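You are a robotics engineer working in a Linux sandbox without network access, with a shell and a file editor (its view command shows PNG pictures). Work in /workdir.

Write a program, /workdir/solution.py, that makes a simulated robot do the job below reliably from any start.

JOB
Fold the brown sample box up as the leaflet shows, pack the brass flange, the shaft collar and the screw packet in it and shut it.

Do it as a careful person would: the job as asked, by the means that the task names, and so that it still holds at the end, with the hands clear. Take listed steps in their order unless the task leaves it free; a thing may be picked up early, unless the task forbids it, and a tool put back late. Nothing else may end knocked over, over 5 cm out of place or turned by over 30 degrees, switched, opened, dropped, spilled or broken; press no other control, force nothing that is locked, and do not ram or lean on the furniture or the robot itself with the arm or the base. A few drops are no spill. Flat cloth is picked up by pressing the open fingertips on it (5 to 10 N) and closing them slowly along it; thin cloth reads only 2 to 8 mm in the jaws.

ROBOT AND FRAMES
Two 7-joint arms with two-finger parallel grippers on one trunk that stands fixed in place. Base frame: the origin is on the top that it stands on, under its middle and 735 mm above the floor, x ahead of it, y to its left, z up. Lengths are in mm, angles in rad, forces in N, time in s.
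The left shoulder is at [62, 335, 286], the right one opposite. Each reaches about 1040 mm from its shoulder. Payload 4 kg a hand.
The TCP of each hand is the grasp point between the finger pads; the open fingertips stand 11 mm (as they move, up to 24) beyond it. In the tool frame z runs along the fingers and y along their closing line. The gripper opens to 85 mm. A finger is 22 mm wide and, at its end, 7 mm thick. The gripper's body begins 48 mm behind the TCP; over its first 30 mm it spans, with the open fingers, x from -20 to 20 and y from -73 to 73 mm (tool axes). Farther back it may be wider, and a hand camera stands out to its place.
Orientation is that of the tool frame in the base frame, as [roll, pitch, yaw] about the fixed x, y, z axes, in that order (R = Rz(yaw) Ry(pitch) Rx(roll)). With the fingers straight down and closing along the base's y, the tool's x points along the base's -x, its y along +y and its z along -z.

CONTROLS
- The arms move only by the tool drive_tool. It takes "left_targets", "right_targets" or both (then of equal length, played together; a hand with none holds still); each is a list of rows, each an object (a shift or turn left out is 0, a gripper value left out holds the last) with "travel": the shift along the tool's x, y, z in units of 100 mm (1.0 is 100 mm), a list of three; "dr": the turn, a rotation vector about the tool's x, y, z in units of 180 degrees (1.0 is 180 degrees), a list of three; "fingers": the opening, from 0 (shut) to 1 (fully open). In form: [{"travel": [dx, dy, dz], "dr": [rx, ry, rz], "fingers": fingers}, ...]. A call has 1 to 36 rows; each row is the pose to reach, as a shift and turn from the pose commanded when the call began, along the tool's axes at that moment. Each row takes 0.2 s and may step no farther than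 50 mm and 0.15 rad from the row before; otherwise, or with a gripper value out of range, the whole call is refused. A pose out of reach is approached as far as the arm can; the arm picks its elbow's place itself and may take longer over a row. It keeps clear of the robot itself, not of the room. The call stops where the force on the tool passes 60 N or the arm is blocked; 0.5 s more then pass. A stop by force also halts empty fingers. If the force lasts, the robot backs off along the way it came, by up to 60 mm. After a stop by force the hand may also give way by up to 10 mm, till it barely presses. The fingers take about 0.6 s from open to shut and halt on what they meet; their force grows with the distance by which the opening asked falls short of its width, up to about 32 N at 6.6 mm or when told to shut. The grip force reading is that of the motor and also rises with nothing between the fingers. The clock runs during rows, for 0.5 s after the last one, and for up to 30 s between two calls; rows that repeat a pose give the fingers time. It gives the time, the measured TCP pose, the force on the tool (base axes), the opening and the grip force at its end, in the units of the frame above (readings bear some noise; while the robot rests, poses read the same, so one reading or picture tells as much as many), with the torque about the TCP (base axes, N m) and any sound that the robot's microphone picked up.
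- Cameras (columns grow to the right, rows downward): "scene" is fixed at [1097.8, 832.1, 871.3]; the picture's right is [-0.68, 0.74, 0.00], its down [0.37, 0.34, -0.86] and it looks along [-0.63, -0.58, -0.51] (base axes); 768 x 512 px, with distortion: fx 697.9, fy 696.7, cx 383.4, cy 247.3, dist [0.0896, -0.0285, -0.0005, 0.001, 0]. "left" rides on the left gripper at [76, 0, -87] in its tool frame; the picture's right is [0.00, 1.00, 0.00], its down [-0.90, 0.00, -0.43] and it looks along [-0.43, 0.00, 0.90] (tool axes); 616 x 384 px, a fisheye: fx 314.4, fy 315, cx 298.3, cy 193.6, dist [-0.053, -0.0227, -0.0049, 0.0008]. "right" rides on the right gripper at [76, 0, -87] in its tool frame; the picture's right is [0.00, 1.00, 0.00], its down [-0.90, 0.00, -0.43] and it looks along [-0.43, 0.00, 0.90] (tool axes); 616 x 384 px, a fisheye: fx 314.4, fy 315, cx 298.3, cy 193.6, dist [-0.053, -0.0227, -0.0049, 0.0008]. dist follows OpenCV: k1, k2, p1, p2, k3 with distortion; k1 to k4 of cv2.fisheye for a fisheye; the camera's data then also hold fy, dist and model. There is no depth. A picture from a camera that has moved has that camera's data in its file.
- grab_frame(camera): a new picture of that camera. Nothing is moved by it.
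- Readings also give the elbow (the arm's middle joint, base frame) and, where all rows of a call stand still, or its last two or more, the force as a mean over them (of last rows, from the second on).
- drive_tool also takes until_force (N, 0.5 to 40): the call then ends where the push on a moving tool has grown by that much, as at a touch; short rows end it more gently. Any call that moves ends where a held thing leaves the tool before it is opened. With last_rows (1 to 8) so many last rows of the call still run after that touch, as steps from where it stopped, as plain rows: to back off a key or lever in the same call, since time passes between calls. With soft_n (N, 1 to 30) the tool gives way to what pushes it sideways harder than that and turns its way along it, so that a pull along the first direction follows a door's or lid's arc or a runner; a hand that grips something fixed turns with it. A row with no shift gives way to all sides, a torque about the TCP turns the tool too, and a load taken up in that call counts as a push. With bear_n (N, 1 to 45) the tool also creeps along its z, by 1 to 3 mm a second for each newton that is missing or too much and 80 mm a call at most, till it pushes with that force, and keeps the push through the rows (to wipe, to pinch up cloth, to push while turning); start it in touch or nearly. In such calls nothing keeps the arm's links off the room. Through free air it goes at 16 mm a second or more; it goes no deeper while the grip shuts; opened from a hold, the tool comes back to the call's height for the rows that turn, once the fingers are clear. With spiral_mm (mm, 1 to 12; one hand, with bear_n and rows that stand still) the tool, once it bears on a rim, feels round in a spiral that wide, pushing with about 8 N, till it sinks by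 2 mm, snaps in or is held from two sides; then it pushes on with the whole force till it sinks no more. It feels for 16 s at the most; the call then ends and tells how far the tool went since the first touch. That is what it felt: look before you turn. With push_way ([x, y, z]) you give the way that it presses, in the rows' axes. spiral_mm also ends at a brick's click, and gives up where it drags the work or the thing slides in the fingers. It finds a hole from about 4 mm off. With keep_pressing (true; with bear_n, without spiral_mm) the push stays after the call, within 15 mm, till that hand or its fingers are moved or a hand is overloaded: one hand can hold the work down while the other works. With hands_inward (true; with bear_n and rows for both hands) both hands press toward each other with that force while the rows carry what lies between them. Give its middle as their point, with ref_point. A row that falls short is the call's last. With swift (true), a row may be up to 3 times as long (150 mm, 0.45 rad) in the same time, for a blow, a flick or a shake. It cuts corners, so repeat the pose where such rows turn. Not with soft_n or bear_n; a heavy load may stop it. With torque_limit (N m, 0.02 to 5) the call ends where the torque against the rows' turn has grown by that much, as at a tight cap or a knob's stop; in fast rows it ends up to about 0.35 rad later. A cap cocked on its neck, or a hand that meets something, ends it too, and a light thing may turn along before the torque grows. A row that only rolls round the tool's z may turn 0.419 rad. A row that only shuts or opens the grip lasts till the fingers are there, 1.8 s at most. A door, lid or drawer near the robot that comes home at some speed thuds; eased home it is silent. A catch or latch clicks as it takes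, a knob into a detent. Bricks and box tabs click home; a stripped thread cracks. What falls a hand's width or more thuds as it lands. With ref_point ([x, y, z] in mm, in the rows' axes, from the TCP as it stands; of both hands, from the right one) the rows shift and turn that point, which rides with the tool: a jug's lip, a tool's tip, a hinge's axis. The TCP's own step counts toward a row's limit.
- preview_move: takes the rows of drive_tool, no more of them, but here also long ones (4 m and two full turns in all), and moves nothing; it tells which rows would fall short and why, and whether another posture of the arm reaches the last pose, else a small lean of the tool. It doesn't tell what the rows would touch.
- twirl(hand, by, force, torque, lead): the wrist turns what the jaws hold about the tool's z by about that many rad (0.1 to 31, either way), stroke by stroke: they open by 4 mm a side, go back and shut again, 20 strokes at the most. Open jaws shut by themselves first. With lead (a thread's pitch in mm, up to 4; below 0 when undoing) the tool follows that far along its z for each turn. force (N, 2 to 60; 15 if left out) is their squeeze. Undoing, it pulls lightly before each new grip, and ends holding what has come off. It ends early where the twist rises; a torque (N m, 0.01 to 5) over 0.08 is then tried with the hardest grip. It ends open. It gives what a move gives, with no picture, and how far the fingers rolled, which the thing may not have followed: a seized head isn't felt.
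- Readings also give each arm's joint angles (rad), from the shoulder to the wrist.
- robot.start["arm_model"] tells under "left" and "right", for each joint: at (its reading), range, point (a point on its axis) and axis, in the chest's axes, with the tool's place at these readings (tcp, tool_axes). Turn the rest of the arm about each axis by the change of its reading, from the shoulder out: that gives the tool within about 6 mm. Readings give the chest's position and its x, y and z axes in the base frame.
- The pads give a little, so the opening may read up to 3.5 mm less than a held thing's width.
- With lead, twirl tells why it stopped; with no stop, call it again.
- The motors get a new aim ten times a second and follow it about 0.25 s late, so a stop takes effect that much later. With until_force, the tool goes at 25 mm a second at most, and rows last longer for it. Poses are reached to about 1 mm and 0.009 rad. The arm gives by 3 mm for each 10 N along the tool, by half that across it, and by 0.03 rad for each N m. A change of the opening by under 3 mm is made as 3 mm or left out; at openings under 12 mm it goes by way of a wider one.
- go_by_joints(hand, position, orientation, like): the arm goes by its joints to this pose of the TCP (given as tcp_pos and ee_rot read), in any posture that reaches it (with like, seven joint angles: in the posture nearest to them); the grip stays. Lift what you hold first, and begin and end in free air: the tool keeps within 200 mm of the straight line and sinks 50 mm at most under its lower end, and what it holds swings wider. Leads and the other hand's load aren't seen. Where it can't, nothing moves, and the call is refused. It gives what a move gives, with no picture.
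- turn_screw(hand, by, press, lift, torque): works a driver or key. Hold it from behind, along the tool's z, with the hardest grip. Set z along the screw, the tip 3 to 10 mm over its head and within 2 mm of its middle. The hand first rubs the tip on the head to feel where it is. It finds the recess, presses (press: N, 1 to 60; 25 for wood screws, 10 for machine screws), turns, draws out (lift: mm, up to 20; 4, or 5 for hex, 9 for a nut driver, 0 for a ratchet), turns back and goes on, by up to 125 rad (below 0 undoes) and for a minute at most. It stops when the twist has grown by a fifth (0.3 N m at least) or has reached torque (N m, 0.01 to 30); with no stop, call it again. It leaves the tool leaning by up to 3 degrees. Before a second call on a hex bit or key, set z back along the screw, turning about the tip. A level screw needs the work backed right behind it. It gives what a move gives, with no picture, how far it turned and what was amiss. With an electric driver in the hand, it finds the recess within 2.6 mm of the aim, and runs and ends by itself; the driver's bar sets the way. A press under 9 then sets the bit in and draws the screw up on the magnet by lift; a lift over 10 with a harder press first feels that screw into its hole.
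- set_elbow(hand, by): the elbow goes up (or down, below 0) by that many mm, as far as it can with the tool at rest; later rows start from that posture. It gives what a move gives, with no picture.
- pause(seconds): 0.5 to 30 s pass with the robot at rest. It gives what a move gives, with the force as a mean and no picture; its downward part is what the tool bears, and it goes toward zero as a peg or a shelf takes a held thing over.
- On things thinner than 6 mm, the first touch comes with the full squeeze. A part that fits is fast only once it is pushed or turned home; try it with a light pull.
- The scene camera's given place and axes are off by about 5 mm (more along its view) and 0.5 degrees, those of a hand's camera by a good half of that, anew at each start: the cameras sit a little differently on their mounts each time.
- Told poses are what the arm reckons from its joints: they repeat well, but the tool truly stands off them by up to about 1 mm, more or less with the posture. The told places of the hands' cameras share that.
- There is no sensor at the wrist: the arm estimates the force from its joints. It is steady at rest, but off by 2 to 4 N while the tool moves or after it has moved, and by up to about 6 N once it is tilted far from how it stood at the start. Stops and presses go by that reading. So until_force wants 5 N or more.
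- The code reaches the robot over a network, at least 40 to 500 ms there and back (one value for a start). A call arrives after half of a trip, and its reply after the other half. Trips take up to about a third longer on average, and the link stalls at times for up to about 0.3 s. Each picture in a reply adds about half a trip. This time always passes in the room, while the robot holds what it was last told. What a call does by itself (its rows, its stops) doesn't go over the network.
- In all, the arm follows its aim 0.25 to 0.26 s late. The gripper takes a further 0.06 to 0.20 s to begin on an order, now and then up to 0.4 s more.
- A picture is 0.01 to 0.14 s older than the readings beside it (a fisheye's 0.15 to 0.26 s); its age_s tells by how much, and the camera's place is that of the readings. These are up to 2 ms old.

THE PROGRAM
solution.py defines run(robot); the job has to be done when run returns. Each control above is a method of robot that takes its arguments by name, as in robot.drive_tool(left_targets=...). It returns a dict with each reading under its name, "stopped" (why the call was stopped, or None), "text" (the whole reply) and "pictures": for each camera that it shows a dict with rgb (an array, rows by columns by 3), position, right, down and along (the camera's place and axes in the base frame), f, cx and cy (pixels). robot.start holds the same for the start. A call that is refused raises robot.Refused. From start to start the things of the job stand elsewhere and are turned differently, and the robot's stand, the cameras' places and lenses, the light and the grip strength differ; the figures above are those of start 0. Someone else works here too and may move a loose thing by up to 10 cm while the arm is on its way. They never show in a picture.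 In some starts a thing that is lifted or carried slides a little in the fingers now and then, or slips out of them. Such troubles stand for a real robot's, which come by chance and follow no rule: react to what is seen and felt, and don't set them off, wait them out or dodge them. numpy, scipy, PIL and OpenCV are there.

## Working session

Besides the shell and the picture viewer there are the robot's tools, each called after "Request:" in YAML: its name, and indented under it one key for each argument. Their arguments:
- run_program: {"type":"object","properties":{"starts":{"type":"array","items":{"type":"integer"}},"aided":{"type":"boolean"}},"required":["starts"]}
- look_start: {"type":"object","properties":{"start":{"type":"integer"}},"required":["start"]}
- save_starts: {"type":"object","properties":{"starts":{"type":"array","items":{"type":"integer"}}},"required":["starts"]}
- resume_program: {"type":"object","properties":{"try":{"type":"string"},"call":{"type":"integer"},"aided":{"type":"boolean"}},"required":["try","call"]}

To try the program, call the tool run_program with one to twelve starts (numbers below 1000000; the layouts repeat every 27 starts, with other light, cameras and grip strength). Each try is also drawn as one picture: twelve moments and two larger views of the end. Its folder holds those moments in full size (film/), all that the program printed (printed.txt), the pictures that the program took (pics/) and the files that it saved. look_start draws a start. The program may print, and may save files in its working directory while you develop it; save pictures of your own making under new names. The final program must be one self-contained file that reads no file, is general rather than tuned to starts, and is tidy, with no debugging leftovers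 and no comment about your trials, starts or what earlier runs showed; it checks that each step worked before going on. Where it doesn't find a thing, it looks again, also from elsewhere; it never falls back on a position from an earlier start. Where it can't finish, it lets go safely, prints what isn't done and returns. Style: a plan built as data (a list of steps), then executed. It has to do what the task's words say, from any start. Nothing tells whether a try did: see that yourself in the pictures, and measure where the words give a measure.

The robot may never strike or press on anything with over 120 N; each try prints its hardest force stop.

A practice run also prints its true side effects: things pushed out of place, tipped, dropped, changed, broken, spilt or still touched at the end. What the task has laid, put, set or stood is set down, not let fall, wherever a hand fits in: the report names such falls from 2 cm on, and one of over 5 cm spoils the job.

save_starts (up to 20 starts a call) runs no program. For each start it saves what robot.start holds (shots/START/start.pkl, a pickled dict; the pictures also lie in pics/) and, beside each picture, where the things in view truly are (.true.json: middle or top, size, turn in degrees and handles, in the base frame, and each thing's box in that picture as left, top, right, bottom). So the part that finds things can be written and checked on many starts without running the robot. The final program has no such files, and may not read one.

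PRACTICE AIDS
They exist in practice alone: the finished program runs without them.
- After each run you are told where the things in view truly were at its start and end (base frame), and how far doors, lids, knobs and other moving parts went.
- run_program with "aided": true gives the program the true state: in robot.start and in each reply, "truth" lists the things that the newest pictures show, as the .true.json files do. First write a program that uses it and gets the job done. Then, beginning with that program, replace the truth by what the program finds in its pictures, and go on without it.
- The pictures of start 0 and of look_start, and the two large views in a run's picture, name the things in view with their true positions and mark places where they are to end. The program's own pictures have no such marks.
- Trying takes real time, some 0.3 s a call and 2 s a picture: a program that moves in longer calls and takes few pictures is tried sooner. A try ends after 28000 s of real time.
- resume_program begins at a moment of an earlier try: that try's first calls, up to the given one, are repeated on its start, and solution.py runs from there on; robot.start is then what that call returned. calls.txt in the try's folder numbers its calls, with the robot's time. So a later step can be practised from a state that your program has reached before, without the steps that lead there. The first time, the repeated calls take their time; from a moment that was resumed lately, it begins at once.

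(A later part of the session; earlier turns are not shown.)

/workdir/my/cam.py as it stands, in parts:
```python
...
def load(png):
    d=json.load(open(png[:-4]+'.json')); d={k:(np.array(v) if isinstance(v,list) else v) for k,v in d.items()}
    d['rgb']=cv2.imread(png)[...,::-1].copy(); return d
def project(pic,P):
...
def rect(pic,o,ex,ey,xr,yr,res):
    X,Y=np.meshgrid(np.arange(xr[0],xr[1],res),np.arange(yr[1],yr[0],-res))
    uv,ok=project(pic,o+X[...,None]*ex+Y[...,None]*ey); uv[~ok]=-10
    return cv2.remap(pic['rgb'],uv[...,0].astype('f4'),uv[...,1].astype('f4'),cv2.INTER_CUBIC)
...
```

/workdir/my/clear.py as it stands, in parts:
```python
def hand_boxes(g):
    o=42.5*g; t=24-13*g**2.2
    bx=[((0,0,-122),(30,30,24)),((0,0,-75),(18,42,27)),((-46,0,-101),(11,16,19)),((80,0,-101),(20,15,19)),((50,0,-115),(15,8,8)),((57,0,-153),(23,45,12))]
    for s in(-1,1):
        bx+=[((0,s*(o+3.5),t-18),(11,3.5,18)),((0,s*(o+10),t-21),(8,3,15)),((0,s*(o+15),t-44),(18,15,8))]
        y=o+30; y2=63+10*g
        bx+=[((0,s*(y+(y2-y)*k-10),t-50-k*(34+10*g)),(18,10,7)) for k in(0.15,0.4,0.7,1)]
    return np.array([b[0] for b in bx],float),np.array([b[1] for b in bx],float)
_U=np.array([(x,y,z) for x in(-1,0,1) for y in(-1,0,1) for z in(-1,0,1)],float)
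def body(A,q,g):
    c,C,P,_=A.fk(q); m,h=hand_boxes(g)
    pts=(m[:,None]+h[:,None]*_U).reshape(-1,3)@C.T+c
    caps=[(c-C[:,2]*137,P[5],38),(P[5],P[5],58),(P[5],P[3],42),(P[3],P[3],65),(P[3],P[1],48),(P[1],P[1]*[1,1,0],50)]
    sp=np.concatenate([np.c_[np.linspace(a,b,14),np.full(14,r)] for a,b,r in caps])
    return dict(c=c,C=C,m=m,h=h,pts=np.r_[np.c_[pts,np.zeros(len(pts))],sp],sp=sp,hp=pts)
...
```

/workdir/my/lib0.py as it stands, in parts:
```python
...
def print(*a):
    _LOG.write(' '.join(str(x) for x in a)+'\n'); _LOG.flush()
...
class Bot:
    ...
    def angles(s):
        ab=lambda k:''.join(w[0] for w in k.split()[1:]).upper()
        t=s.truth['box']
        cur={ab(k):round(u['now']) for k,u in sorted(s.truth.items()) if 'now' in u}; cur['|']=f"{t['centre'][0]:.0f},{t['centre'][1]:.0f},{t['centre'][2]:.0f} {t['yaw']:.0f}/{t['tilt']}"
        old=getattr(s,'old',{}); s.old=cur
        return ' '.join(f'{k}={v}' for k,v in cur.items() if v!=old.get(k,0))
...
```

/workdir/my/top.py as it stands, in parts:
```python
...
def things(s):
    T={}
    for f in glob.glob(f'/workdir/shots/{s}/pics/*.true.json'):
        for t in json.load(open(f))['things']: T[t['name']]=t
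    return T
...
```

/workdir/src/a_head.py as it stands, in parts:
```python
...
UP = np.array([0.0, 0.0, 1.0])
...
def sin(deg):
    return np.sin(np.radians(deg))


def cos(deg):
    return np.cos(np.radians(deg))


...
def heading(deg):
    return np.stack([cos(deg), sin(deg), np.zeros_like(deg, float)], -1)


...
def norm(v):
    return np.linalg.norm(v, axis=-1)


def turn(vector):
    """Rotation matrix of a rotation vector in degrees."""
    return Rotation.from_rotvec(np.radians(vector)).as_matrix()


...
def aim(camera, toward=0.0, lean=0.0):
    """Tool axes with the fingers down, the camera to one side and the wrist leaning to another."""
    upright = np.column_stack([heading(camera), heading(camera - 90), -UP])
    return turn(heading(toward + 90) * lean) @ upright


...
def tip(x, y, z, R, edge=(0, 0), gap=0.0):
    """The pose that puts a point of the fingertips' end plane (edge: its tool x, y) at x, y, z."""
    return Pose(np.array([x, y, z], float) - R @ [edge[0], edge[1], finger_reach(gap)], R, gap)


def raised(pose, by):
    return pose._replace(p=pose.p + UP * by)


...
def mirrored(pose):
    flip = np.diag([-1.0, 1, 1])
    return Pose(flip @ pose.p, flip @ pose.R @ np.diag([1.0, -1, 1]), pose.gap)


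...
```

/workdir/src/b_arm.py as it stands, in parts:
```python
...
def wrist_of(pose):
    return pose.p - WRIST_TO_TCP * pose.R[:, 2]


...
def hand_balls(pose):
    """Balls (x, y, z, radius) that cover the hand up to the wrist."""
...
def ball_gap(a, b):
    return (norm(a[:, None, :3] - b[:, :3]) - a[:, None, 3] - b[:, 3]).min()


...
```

View /workdir/my/m1.png

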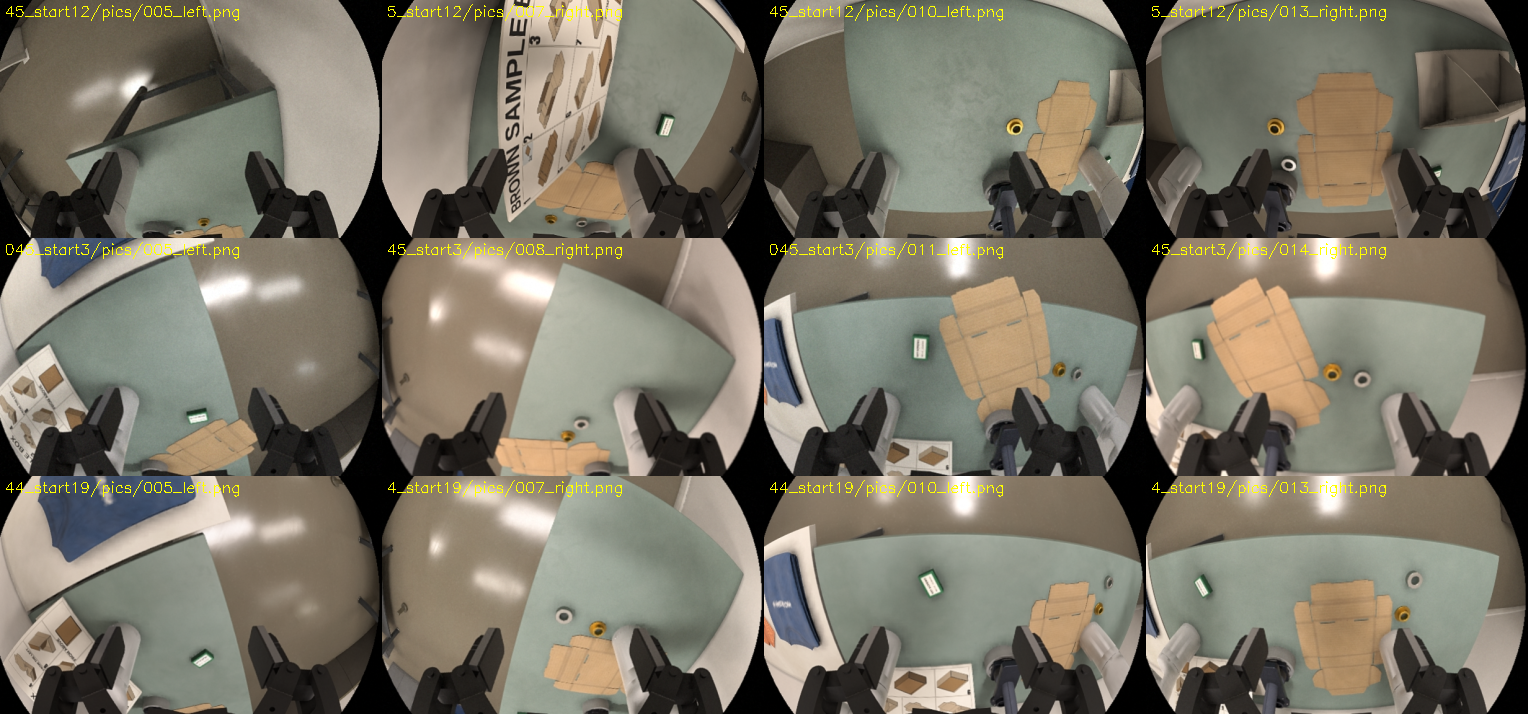

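```bash
cd /workdir/my; cat > t2.py <<'E'
import numpy as np,cv2,sys
from cam import *; from top import things,OUT,R
np.set_printoptions(precision=2,suppress=True,linewidth=170)
rows={k:[] for k in('table','card','rel','flange','collar','packet')}
def smp(p,P):
    uv,ok=project(p,P); h,w=p['rgb'].shape[:2]; ok&=(uv[:,0]>2)&(uv[:,0]<w-3)&(uv[:,1]>2)&(uv[:,1]<h-3)
    return p['L'][uv[ok,1].round().astype(int),uv[ok,0].round().astype(int)]
for s in range(27):
    T=things(s); b=T['brown sample box']
    for c in('scene','left','right'):
        p=load(f'../shots/{s}/pics/000_{c}.png'); L=np.log(cv2.GaussianBlur(p['rgb'].astype('f4'),(0,0),1)+4)
        p['L']=np.dstack([L[...,0]-L[...,1],L[...,2]-L[...,1],L[...,1]])
        g=np.mgrid[-60:61:8,-140:220:8].reshape(2,-1).T; C=smp(p,np.c_[g@R(b['yaw']).T+b['centre'][:2],np.full(len(g),3)])
        g=np.mgrid[-50:290:8,-400:400:8].reshape(2,-1).T; Tb=smp(p,np.c_[g,np.zeros(len(g))])
        Tb=Tb[(Tb[:,0]<-.03)&(Tb[:,2]>3.8)]; C=C[C[:,0]>.12]
        if len(Tb)>300 and len(C)>100:
            t=np.median(Tb,0); k=np.median(C,0); rows['table'].append(np.r_[t,np.percentile(Tb[:,0],[5,95])-t[0],np.percentile(Tb[:,1],[5,95])-t[1]]); rows['card'].append(k); rows['rel'].append(np.r_[k-t,np.percentile(C[:,0],[5,95])-t[0]])
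for k,v in rows.items():
    if v: print(k,len(v)); print(np.percentile(v,[0,10,50,90,100],axis=0))
ims=[]
for f,items in(('045_start12/pics/013_right',[(186,-14),(81,-37)]),('045_start12/pics/007_right',[(23,-464)]),('045_start3/pics/014_right',[(173,-150),(159,-221),(236,214)]),('044_start19/pics/007_right',[(155,-334),(251,-346)]),('044_start19/pics/010_left',[(238,190),(251,-346)])):
    p=load('../runs/'+f+'.png')
    for c in items: ims.append(rect(p,np.r_[c,12.],np.array([0,-1.,0]),np.array([1.,0,0]),(-45,45),(-45,45),.6)[...,::-1])
cv2.imwrite('m1.png',np.hstack(ims))
E
python3 t2.py
```

```text
table 45
[[-0.14 -0.16  4.6  -0.09  0.01 -0.05  0.01]
 [-0.12 -0.13  4.75 -0.02  0.01 -0.03  0.01]
 [-0.07 -0.1   4.87 -0.01  0.02 -0.02  0.01]
 [-0.05 -0.06  5.13 -0.01  0.07 -0.01  0.02]
 [-0.04 -0.02  5.33 -0.01  0.09 -0.01  0.04]]
card 45
[[ 0.13 -0.38  4.77]
 [ 0.15 -0.35  4.85]
 [ 0.19 -0.3   4.99]
 [ 0.21 -0.26  5.25]
 [ 0.23 -0.22  5.37]]
rel 45
[[ 0.21 -0.23  0.    0.19  0.23]
 [ 0.25 -0.22  0.03  0.23  0.26]
 [ 0.27 -0.21  0.13  0.26  0.27]
 [ 0.28 -0.19  0.18  0.27  0.29]
 [ 0.28 -0.18  0.21  0.27  0.3 ]]
```

View /workdir/my/m1.png

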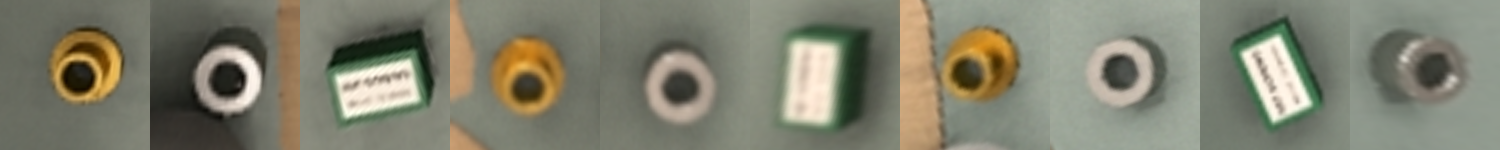

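```bash
cd /workdir; for d in runs/02[6-9]* runs/03[0-2]*; do echo $d $(grep -m1 '^BASE=[1-9]' $d/solution.py) $(wc -l < $d/log.txt); done; f=$(grep -l -- '--- ears' runs/*/log.txt | tail -1); echo $f; sed -n '/--- ears/,$p' $f | cut -c1-150; cut -c1-150 runs/031*/log.txt;  cut -c1-150 runs/032*/log.txt
```

```text
runs/026_start20 BASE=97 12
runs/027_start20 BASE=104 8
runs/028_start20 BASE=112 5
runs/029_start20 BASE=119 8
runs/030_start20 45
runs/031_start20 BASE=98 11
runs/032_start20 BASE=108 11
runs/030_start20/log.txt
--- ears
#74 r [-28.1  31.2  26.5] err [-0.3 -1.  -3.7]  F [-4 -1 28]    RFE=89
#77 l [  44.9 -170.1   23.7] err [-0.1 -2.1  0.4]  F [ 0 -6  0]    |=234,-3,1 85/0
#78 l [  45.3 -139.1   66.7] err [ 0.3 -1.3  1.5]  F [ 2 -4  4]    FW=6 IW=18 WT=43 |=233,-3,1 85/0
#79 l [  44.7 -170.8  104.1]   F [ 0 -1  2]    FW=0 IW=5 WT=18
#82 l [ 37.9 -99.8  57.8]   F [ 1 -4  3] o23   FW=9 IW=20 WT=57 |=233,-2,1 85/0
#83 l [  38.  -106.5   58.1]   F [ 1 -1  1] o3   IW=19 WT=62
#84 l [ 37.8 -60.4  96.2] err [-0.2 -1.8  2.8]  F [ 2 -6  5] o3   FW=86 IW=-9 WT=13
#86 l [ 37.9 -84.2 137.8]   F [ 2 -2  0] o30   FW=50 IW=1 WT=30
#89 l [ 45.2 -64.3 103.9]   F [ 0 -3 -1]    FW=75 IW=5 WT=41
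#90 l [ 45.3 -36.9  90.1]   F [ 1 -3  2]    FW=91 IW=8 LFE=94 RFE=93 WT=52
#91 l [ 44.6 -24.5  74.7]   F [ 0 -4  4]  c16  IW=13 LFE=97 LS=87 RFE=96 RS=87 WT=74
#92 l [ 44.7 -20.8  60.9]   F [ 1 -3  4]  c6  IW=14 LFE=94 LS=90 RFE=94 RS=90 WT=96
#93 l [ 44.8 -24.8  46.6] err [-0.2  1.2  1.6]  F [1 0 5]  c7  IW=40 LFE=93 LS=91 RFE=93 RS=91 WT=98
#94 l [ 44.5 -33.6  42.4] err [-0.5  6.4  2.4]  F [ 0 10 11]  c6  FW=90 IW=58 LFE=90 RFE=90 |=235,-2,1 84/0
#95 l [ 44.  -37.4  42.3] err [-1.   9.6  2.3]  F [-1 15 12]  c4  FW=89 IW=60 |=237,-2,1 83/0
#97 l [ 45.6 -23.7 113.5] err [ 0.6  1.3 -0.5]  F [ 1 -2  1]  c22  FW=52 IW=31 LFE=89 LS=87 RFE=89 RS=88 WT=56
#100 l [ 41.5 -86.1  66.4]   F [ 0 -3  0] o56   FW=49 IW=35 LBE=89 LFE=89 LS=87 RBE=88 RFE=89 RS=88 WT=66 |=237,-1,1 83/0
#101 l [ 41.5 -57.3  61.1] err [-0.5 -4.6  1.3] rot 1.1 F [ 0 -8 -1] o54   FW=72 IW=40 WT=60
#102 l [ 41.7 -53.3  54.2] err [-0.3 -4.1  2.4]  F [ 3 -8  3] o48   FW=70 IW=60 LS=89 RS=89 WT=59 |=236,-1,1 84/0
#103 l [ 41.8 -48.6  49.3] err [-0.2 -0.1  4.1]  F [ 2 -2 10] o41 c21  FW=78 IW=102 LFE=91 LS=90 RFE=91 RS=90 WT=26 |=235,-1,1 84/0
#104 l [ 41.6 -48.8  39.9]   F [2 0 1] o26 c7 ['stopped in row 2 (left hand): the held thing left the tool; the commanded pose is now the measured one
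#105 l [ 41.7 -50.7  39. ]   F [1 1 2] o24 c9  FW=88 LFE=90 RFE=90 WT=54
#106 l [ 41.8 -51.8  39.3]   F [1 2 1] o20 c11  FW=89 IW=106 LS=89 WT=57
#107 l [ 42.3 -53.9  39.2]   F [2 2 1] o14 c13  FW=90 IW=111 WT=60
#108 l [ 42.3 -56.   39. ] err [ 0.3  1.5 -0.9]  F [1 3 2] o10 c15  IW=116 WT=64
#109 l [ 42.1 -56.3  39. ] err [ 0.1  1.7 -1. ]  F [2 3 2] o9 c15  RS=89 |=236,-1,1 83/0
#110 l [ 42.4 -58.2 112.7]   F [ 0 -2  1] o26   FW=52 IW=64 LFE=89 LS=87 RFE=89 RS=88 WT=37 |=236,-2,1 83/0
#113 r [-53.4 -58.   78.2]   F [1 0 0]  c18  FW=90 IW=116 LBE=89 LFE=90 LS=89 RBE=88 RFE=90 RS=89 WT=64 |=237,-1,2 83/0
#114 r [-53.  -57.6  76. ] err [0.2 0.4 3.4]  F [ 0  0 11]  c17  IW=112 WT=68
#115 r [-52.9 -57.4  74.9] err [0.3 0.6 5.3]  F [-2  3 18]  c16  IW=102 WT=78
#116 r [-53.1 -57.5  74.2] err [0.1 0.5 7.6]  F [-4  3 24]  c16  IW=101 WT=79
#117 r [-53.2 -57.6  74. ] err [ 0.   0.4 10.4]  F [-4  3 31]  c16 ['heard: click, click'] IW=100 WT=80 |=237,-1,2 83/1
#118 r [-53.2 -57.8  73.8] err [ 0.1  0.2 13.2]  F [-5  4 40]  c17  |=237,-1,3 84/1
#119 l [ 41.6 -57.8  40.1] err [-0.4 -1.8  0.3]  F [ 1 -4  2] o12 c15  BW=-1 FW=89 IW=88 WT=92 |=236,-1,3 84/1
#120 l [ 41.9 -55.1  40.1]   F [ 1 -4  1] o16 c15  LS=90 RS=90 WT=93
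#121 l [ 41.7 -57.1  40.2]   F [ 0 -5  1] o12 c15  FW=90 IW=87 |=236,-1,2 84/1
#122 r [-53.7 -57.4  88.9] err [ -0.5   0.6 -13.7]  F [-1 -1  1]    BW=0 FW=89 WT=92 |=235,-2,2 85/0
#123 l [ 41.7 -58.  113.2]   F [ 1 -2  1] o26 c14  
```

```bash
cd /workdir/src; cat > c_box.py <<'E'

# ----------------------------------------------------------------------------------- the box

Panel = namedtuple("Panel", "parent hinge out outline")  # out: the way it lies from its crease


def strip(y0, y1, half0, half1):
    return [(-half0, y0), (half0, y0), (half1, y1), (-half1, y1)]


def box_panels():
    panels = {
        "floor": Panel(None, (0, 0), 0, strip(-61.5, 61.5, 76.5, 76.5)),
        "front wall": Panel("floor", (0, -61.5), -90, strip(-61.5, -106.5, 76.5, 76.5)),
        "wall top": Panel("front wall", (0, -106.5), -90, strip(-106.5, -113, 74, 74)),
        "inner wall": Panel("wall top", (0, -113), -90, strip(-113, -157, 73, 72)),
        "back wall": Panel("floor", (0, 61.5), 90, strip(61.5, 106.5, 76.5, 76.5)),
        "lid": Panel("back wall", (0, 106.5), 90, strip(106.5, 219.5, 72.5, 72.5)),
        "lid flap": Panel("lid", (0, 219.5), 90, strip(219.5, 257, 66.5, 56)),
    }
    paired = {
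        "side": Panel("floor", (76.5, 0), 0, [(76.5, -58.5), (121, -58.5), (121, 58.5), (76.5, 58.5)]),
        "front ear": Panel("side", (99, -58.5), -90,
                           [(79.5, -58.5), (119.5, -58.5), (119.5, -99), (109.5, -117), (79.5, -117)]),
        "back ear": Panel("side", (99, 58.5), 90,
                          [(79.5, 58.5), (119.5, 58.5), (119.5, 93), (109.5, 111), (79.5, 111)]),
        "lid wing": Panel("lid", (72.5, 176), 0, [(72.5, 113), (80, 115), (92, 126), (102, 140),
                                                  (109, 154), (109, 198), (72.5, 213)]),
        "tab": Panel("inner wall", (41, -157), -90, [(25, -157), (58, -157), (58, -160), (25, -160)]),
    }
    for (side, s), (name, p) in product((("right ", 1), ("left ", -1)), paired.items()):
        panels[side + name] = Panel(side + p.parent if p.parent in paired else p.parent,
                                    (s * p.hinge[0], p.hinge[1]), p.out if s > 0 else 180 - p.out,
                                    [(s * x, y) for x, y in p.outline])
    return panels


PANELS = box_panels()
CARD = 3.0


def panel_frames(angles):
    """For each panel, the matrix (3, 4) that takes its flat points to their folded places."""
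    frames = {}
    for name, panel in PANELS.items():
        own = np.eye(4)
        if angles.get(name):
            pivot = np.array([*panel.hinge, CARD / 2])
            own[:3, :3] = turn(heading(panel.out - 90) * angles[name])
            own[:3, 3] = pivot - own[:3, :3] @ pivot
        frames[name] = frames[panel.parent] @ own if panel.parent else own[:3]
    return frames


def rim(name, spacing, z):
    """Points round a flat panel (homogeneous), and the directions of the edges they lie on."""
    corners = np.array(PANELS[name].outline, float)
    points, ways = [], []
    for a, b in zip(corners, np.roll(corners, -1, 0)):
        count = int(norm(b - a) / spacing + 0.5)
        points += [[*(a + (b - a) * (i + 0.5) / count), z, 1] for i in range(count)]
        ways += [[*(b - a) / norm(b - a), 0, 0]] * count
    return np.reshape(points, (-1, 4)), np.reshape(ways, (-1, 4))


def slab(name):
    return np.array([(x, y, z, 1) for x, y in PANELS[name].outline for z in (0, CARD)])


def box_points(angles):
    """A sparse cloud over the edges of all panels, in the box frame."""
    return np.vstack([np.r_[slab(name)[::2], rim(name, 28, 0)[0]] @ frame.T
                      for name, frame in panel_frames(angles).items()])

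E
cat > d_folds.py <<'E'

# --------------------------------------------------------------------------------- the folds

# role: "hold" or "work"; press: N that the hand keeps bearing down with; dwell: s of rest after it
Stroke = namedtuple("Stroke", "role poses step press dwell", defaults=(46.0, 0, 0))
# ways: alternative lists of strokes; angles: what the creases rest at afterwards
Fold = namedtuple("Fold", "name ways angles clicks", defaults=(False,))


def swung(hinge, out, angle, radius, off):
    """The point of a panel at this angle that lies radius from the crease and off its middle."""
    along, up = radius * cos(angle) - off * sin(angle), radius * sin(angle) + off * cos(angle)
    return np.array([*hinge, CARD / 2]) + along * heading(out) + up * UP


def poses_of(way, role):
    return [pose for stroke in way if stroke.role == role for pose in stroke.poses]


def flipped(way):
    return [stroke._replace(poses=[mirrored(pose) for pose in stroke.poses]) for stroke in way]


def usable(ways):
    """Those ways in which the working hand stays off the holding one."""
    def apart(way):
        holder = next(hand_balls(stroke.poses[-1]) for stroke in way if stroke.press)
        return all(ball_gap(holder, hand_balls(pose)) > 2 for pose in poses_of(way, "work"))

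    return [way for way in ways if apart(way)]


def held(x, y, z, R, work, edge=(0, 0), force=30):
    """The working strokes, with the other hand pressing the box down at x, y, z meanwhile."""
    hover, near = tip(x, y, z + 95, R, edge), tip(x, y, z + 6, R, edge)
    return [Stroke("hold", [hover, raised(near, 14), near], press=force), *work,
            Stroke("hold", [raised(near, 10), hover])]


def landing(at, hover=100):
    """Down to the table, ever more slowly; at(z) gives the pose."""
    return Stroke("work", [at(z) for z in (hover, 40, 12, 4, 1.5, -0.7)])


def crease_ways(hinge, out, length, peak, dwell, back):
    """Catch a flat panel by its edge, roll it up and over to peak, so that it rests upright.

    The holding hand presses back mm behind the crease. Both hands may lean along the crease.
    """
    radius, ways = length - 6.5, []
    for tilt, camera in product((0, 13, -13), (90, -90, 180)):
        lean = turn(heading(out) * tilt)
        R = lean @ aim(out)

        def at(angle, radius, off):
            return tip(*swung(hinge, out, angle, radius, off) + UP * 7 * abs(sin(tilt)), R, (-11, 0))

        work = [landing(lambda z: at(0, length + 8, z - CARD / 2)),
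                Stroke("work", [at(0, radius, -2.2)], step=3),
                Stroke("work", [at(a, radius, -2) for a in range(6, 91, 6)]),
                Stroke("work", [at(a, radius - 2, -1.5) for a in np.linspace(103, peak, 6)], dwell=dwell),
                Stroke("work", [at(a, radius - 2, -1.5) for a in np.linspace(peak - 12, 62, 7)]
                       + [at(0, radius, 65), at(0, radius, 100)])]
        spot = np.array([*hinge, CARD]) - back * heading(out)
        ways.append(held(*spot, lean @ aim(out + camera, out + 180, 17), work))
    return usable(ways)


def ear_ways(end):
    """Sweep an ear of the right side inward, then squeeze it against that side; end: its y sign."""
    ways = []
    for camera, holder_camera, tilt in product((-90, 90), (180, 90, -90), (0, 13, -13)):
        R = aim(camera)

        def at(x, y, z, gap):
            return tip(x + gap / 2, end * y, z, R, gap=gap)

        def swept(angle):
            along, across = heading(angle + 90)[:2], heading(angle)[:2]
            corners = np.array([(0, 11), (0, -11), (-7, 11), (-7, -11), (-13, 8), (-13, -8)])
            depth = -corners @ across
            touch = np.average(corners, 0, np.exp(depth - depth.max()))
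            x, y = ((76.5, 58.5) + (44 - max(0, angle - 60) / 10 - touch @ along) * along
                    + (CARD / 2 + depth.max()) * across)
            return at(x, y, 5 + min(angle, 60) / 15, 51 * np.clip((angle - 30) / 60, 0, 1))

        work = [Stroke("work", [at(114, 105, z, 0) for z in (100, 30, 10, 5)]),
                Stroke("work", [swept(angle) for angle in range(-10, 131, 10)]),
                Stroke("work", [at(66, 34.5, 10, 12)] * 4),
                Stroke("work", [at(62, 34.5, 10, 20)] * 2 + [at(62, 34.5, 100, 20)])]
        holder = turn(heading(0) * tilt) @ aim(holder_camera, 180, 17)
        ways.append(held(-30, -8 * end, CARD, holder, work))
    return usable(ways)


FRONT_HOLDS = [aim(90, 165, 18), aim(-90, 165, 18), aim(180, 150, 18)]


def front_wall_ways():
    """Roll the inner wall up by its edge, pinch it and draw the front wall upright by it."""
    def edge(angle, radius, off=-2.2):
        return tip(*swung((0, -110), -90, angle, radius, off), aim(-90), (-11, 0))

    def pinch(y, z, gap):
        return tip(35, y + gap / 2, z, aim(0), gap=gap)

    def drawn(angle, gap=0):
        return pinch(-61 - 45 * cos(angle) - gap / 2, 24.5 + 45 * sin(angle), gap)

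    work = [landing(lambda z: edge(0, 57, z - CARD / 2)),
            Stroke("work", [edge(0, 47)], step=3),
            Stroke("work", [edge(a, max(43, 47 - a / 5)) for a in range(7, 71, 7)]),
            Stroke("work", [edge(70, 66), edge(0, 50, 80), pinch(-166, 75, 60), pinch(-166, 20, 60),
                            pinch(-166, 8, 60)]),
            Stroke("work", [pinch(-150, 14, 55), pinch(-138, 22, 48), pinch(-124, 30, 36),
                            pinch(-110, 34, 22)] + [pinch(-107, 34, 0)] * 3),
            Stroke("work", [drawn(a) for a in (20, 30, 40, 50, 60, 70, 80, 90, 93)], dwell=20),
            Stroke("work", [drawn(a) for a in (90, 80, 70, 60)] + [drawn(60, 20)] * 3
                   + [pinch(-100, 125, 30)])]
    ways = usable([held(-25, 25, CARD, R, work) for R in FRONT_HOLDS])
    return ways + [flipped(way) for way in ways]


def inner_wall_ways():
    """Push the inner wall over and down, close the fingers on both walls, press the tabs home."""
    def at(y, z, gap, lean):
        return tip(50, y, z, aim(0, -90, lean), (0, -gap / 2), gap)

    over = [(-135, 125, 0, 25), (-125, 80, 0, 25), (-110, 80, 0, 25), (-80, 82, 0, 25), (-55, 82, 0, 25),
            (-40, 76, 0, 22), (-29, 67, 0, 19), (-22, 58, 0, 15), (-19, 50, 0, 12), (-18, 43, 0, 8),
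            (-19, 36, 0, 5), (-21, 28, 0, 0), (-26, 21, 0, 0), (-32, 18, 0, 0), (-36, 17, 0, 0)]
    again = [(-22, 22, 0, 0), (-22, 95, 0, 0), (-30, 110, 55, 15), (-62, 95, 55, 30), (-58, 75, 55, 30)]
    astride = [(-52, 64, 55, 30), (-36, 60, 53, 30), (-21, 55, 50, 30), (-20, 47, 48, 25),
               (-21, 40, 45, 20), (-23, 33, 42, 15), (-26, 27, 38, 10), (-30, 21, 33, 5),
               (-35, 17, 28, 0), (-39, 16, 24, 0), (-43, 16, 20, 0), (-48, 16, 14, 0)] + [(-51.5, 16, 11, 0)] * 3
    work = [Stroke("work", [at(*row) for row in rows]) for rows in (over, again, astride)]
    ways = []
    for way in usable([held(-30, 28, CARD, R, work) for R in FRONT_HOLDS]):
        R = turn(heading(90) * -6) @ way[0].poses[0].R
        top = [tip(-48, -58, z, R) for z in (90, 58, 53, 50, 47, 44, 42, 42, 42)]
        ways.append(way + [Stroke("hold", top), Stroke("work", [at(-50, 16, 14, 0)] * 3),
                           Stroke("hold", [raised(top[0], 10)]),
                           Stroke("work", [at(-45, 16, 26, 0)] * 3 + [at(-45, 100, 26, 0)])])
    return ways + [flipped(way) for way in ways]


def lid_ways():
    """Crease the lid, push the back wall up and tip the lid shut.

    The holding finger leans on the front wall so that the flap slides down it into the box.
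    """
    R = aim(-90, 0, 15)

    def at(y, z):
        return tip(30, y, z + 1.8, R, (11, 0))

    def lid(angle, radius, off=-2):
        return at(*swung((0, 106.5), 90, angle, radius, off)[1:])

    work = [Stroke("work", [at(242, 100), at(242, 40), at(242, 12), at(238, 4), at(232, 1.5), at(226, 0)]),
            Stroke("work", [lid(0, 114, -1.5), lid(1.5, 111.5)]
                   + [lid(a, 111) for a in (4, 8, 14, 20, 30, 40, 50, 60, 70, 80, 90, 97)], dwell=10),
            Stroke("work", [lid(a, 111.5) for a in (85, 70, 55, 45)] + [at(215, 70), at(215, 5)]),
            Stroke("work", [at(170, 5), at(140, 9), at(120, 12), at(109, 12)]
                   + [at(58 + 45 * cos(a), 12 + 45 * sin(a)) for a in range(10, 71, 10)]
                   + [at(65, 55), at(58, 54), at(52, 54)], dwell=10),
            Stroke("work", [at(48, 70), at(30, 90), at(8, 92), at(2, 80), at(-4, 70), at(-8, 60), at(-10, 52),
                            at(-10, 47), at(-10, 44)], dwell=10),
            Stroke("work", [at(-10, 60), at(20, 130)])]
    ways = [held(-40, -52.8, 50, aim(-90, -90, 20), work, (-11, 0), 25)]
    return ways + [flipped(way) for way in ways]


def both_sides(name, ways, angle):
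    return [Fold("right " + name, ways, {"right " + name: angle}),
            Fold("left " + name, [flipped(way) for way in ways], {"left " + name: angle})]

E
cat > /workdir/my/t3.py <<'E'
import sys,time
src=''.join(open('/workdir/src/'+f).read() for f in('a_head.py','b_arm.py','c_box.py','d_folds.py'))
exec(src.replace('return [way for way in ways if apart(way)]','return ways'))
exec(open('/workdir/my/clear.py').read().split('def body')[0])
def hb(P):
    m,h=hand_boxes(P.gap/85); pts=(m[:,None]+h[:,None]*_U).reshape(-1,3)@P.R.T+P.p
    sp=np.c_[np.linspace(P.p-P.R[:,2]*137,wrist_of(P),10),[38]*9+[58]]
    return dict(c=P.p,C=P.R,m=m,h=h,sp=sp,pts=np.r_[np.c_[pts,0*pts[:,0]],sp])
def sdf(Bd,X):
    L=(X[:,:3]-Bd['c'])@Bd['C']; d=np.abs(L[:,None]-Bd['m'])-Bd['h']
    d1=(np.linalg.norm(np.maximum(d,0),axis=2)+np.minimum(d.max(2),0)).min(1)
    d2=(np.linalg.norm(X[:,None,:3]-Bd['sp'][:,:3],axis=2)-Bd['sp'][:,3]).min(1)
    return (np.minimum(d1,d2)-X[:,3]).min()
def rep(name,ways):
    out=[]
    for w in ways:
        cur={r:poses_of(w,r)[0] for r in('hold','work')}; h0=ball_gap(*[hand_balls(p) for p in cur.values()]); b=x=999
        for s in w:
            for p in s.poses:
                cur[s.role]=p; b=min(b,ball_gap(*[hand_balls(p) for p in cur.values()])); A,B=[hb(p) for p in cur.values()]; x=min(x,sdf(A,B['pts']),sdf(B,A['pts']))
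        out.append(f'{h0:.0f}/{b:.0f}/{x:.0f}')
    print(name,' '.join(out))
rep('side',crease_ways((76.5,0),0,44.5,151,30,106)[:6])
rep('wing',crease_ways((72.5,172),0,36.5,171,1,117)[:6])
rep('flap',crease_ways((0,219.5),90,37.5,140,0,100)[:6])
rep('ear',ear_ways(1)); rep('fw',front_wall_ways()[:3]); rep('iw',inner_wall_ways()[:3]); rep('lid',lid_ways()[:1])
E
python3 /workdir/my/t3.py
```

```text
side 73/14/12 73/14/12 82/-1/6 74/15/13 74/15/13 82/-1/6
wing 76/12/9 76/12/9 85/13/20 77/13/10 77/13/10 85/13/20
flap 61/16/13 61/16/13 69/2/9 62/17/14 62/17/14 69/3/9
ear 92/26/26 105/34/31 84/17/16 88/11/6 94/26/25 79/-0/-2 88/11/6 94/26/25 79/-0/-2 96/26/26 105/34/31 90/17/16 94/11/6 109/26/25 79/-0/-2 94/11/6 109/26/25 79/-0/-2
fw 101/35/31 64/18/10 103/37/32
iw 127/3/13 98/3/13 119/24/27
lid 218/27/22
```

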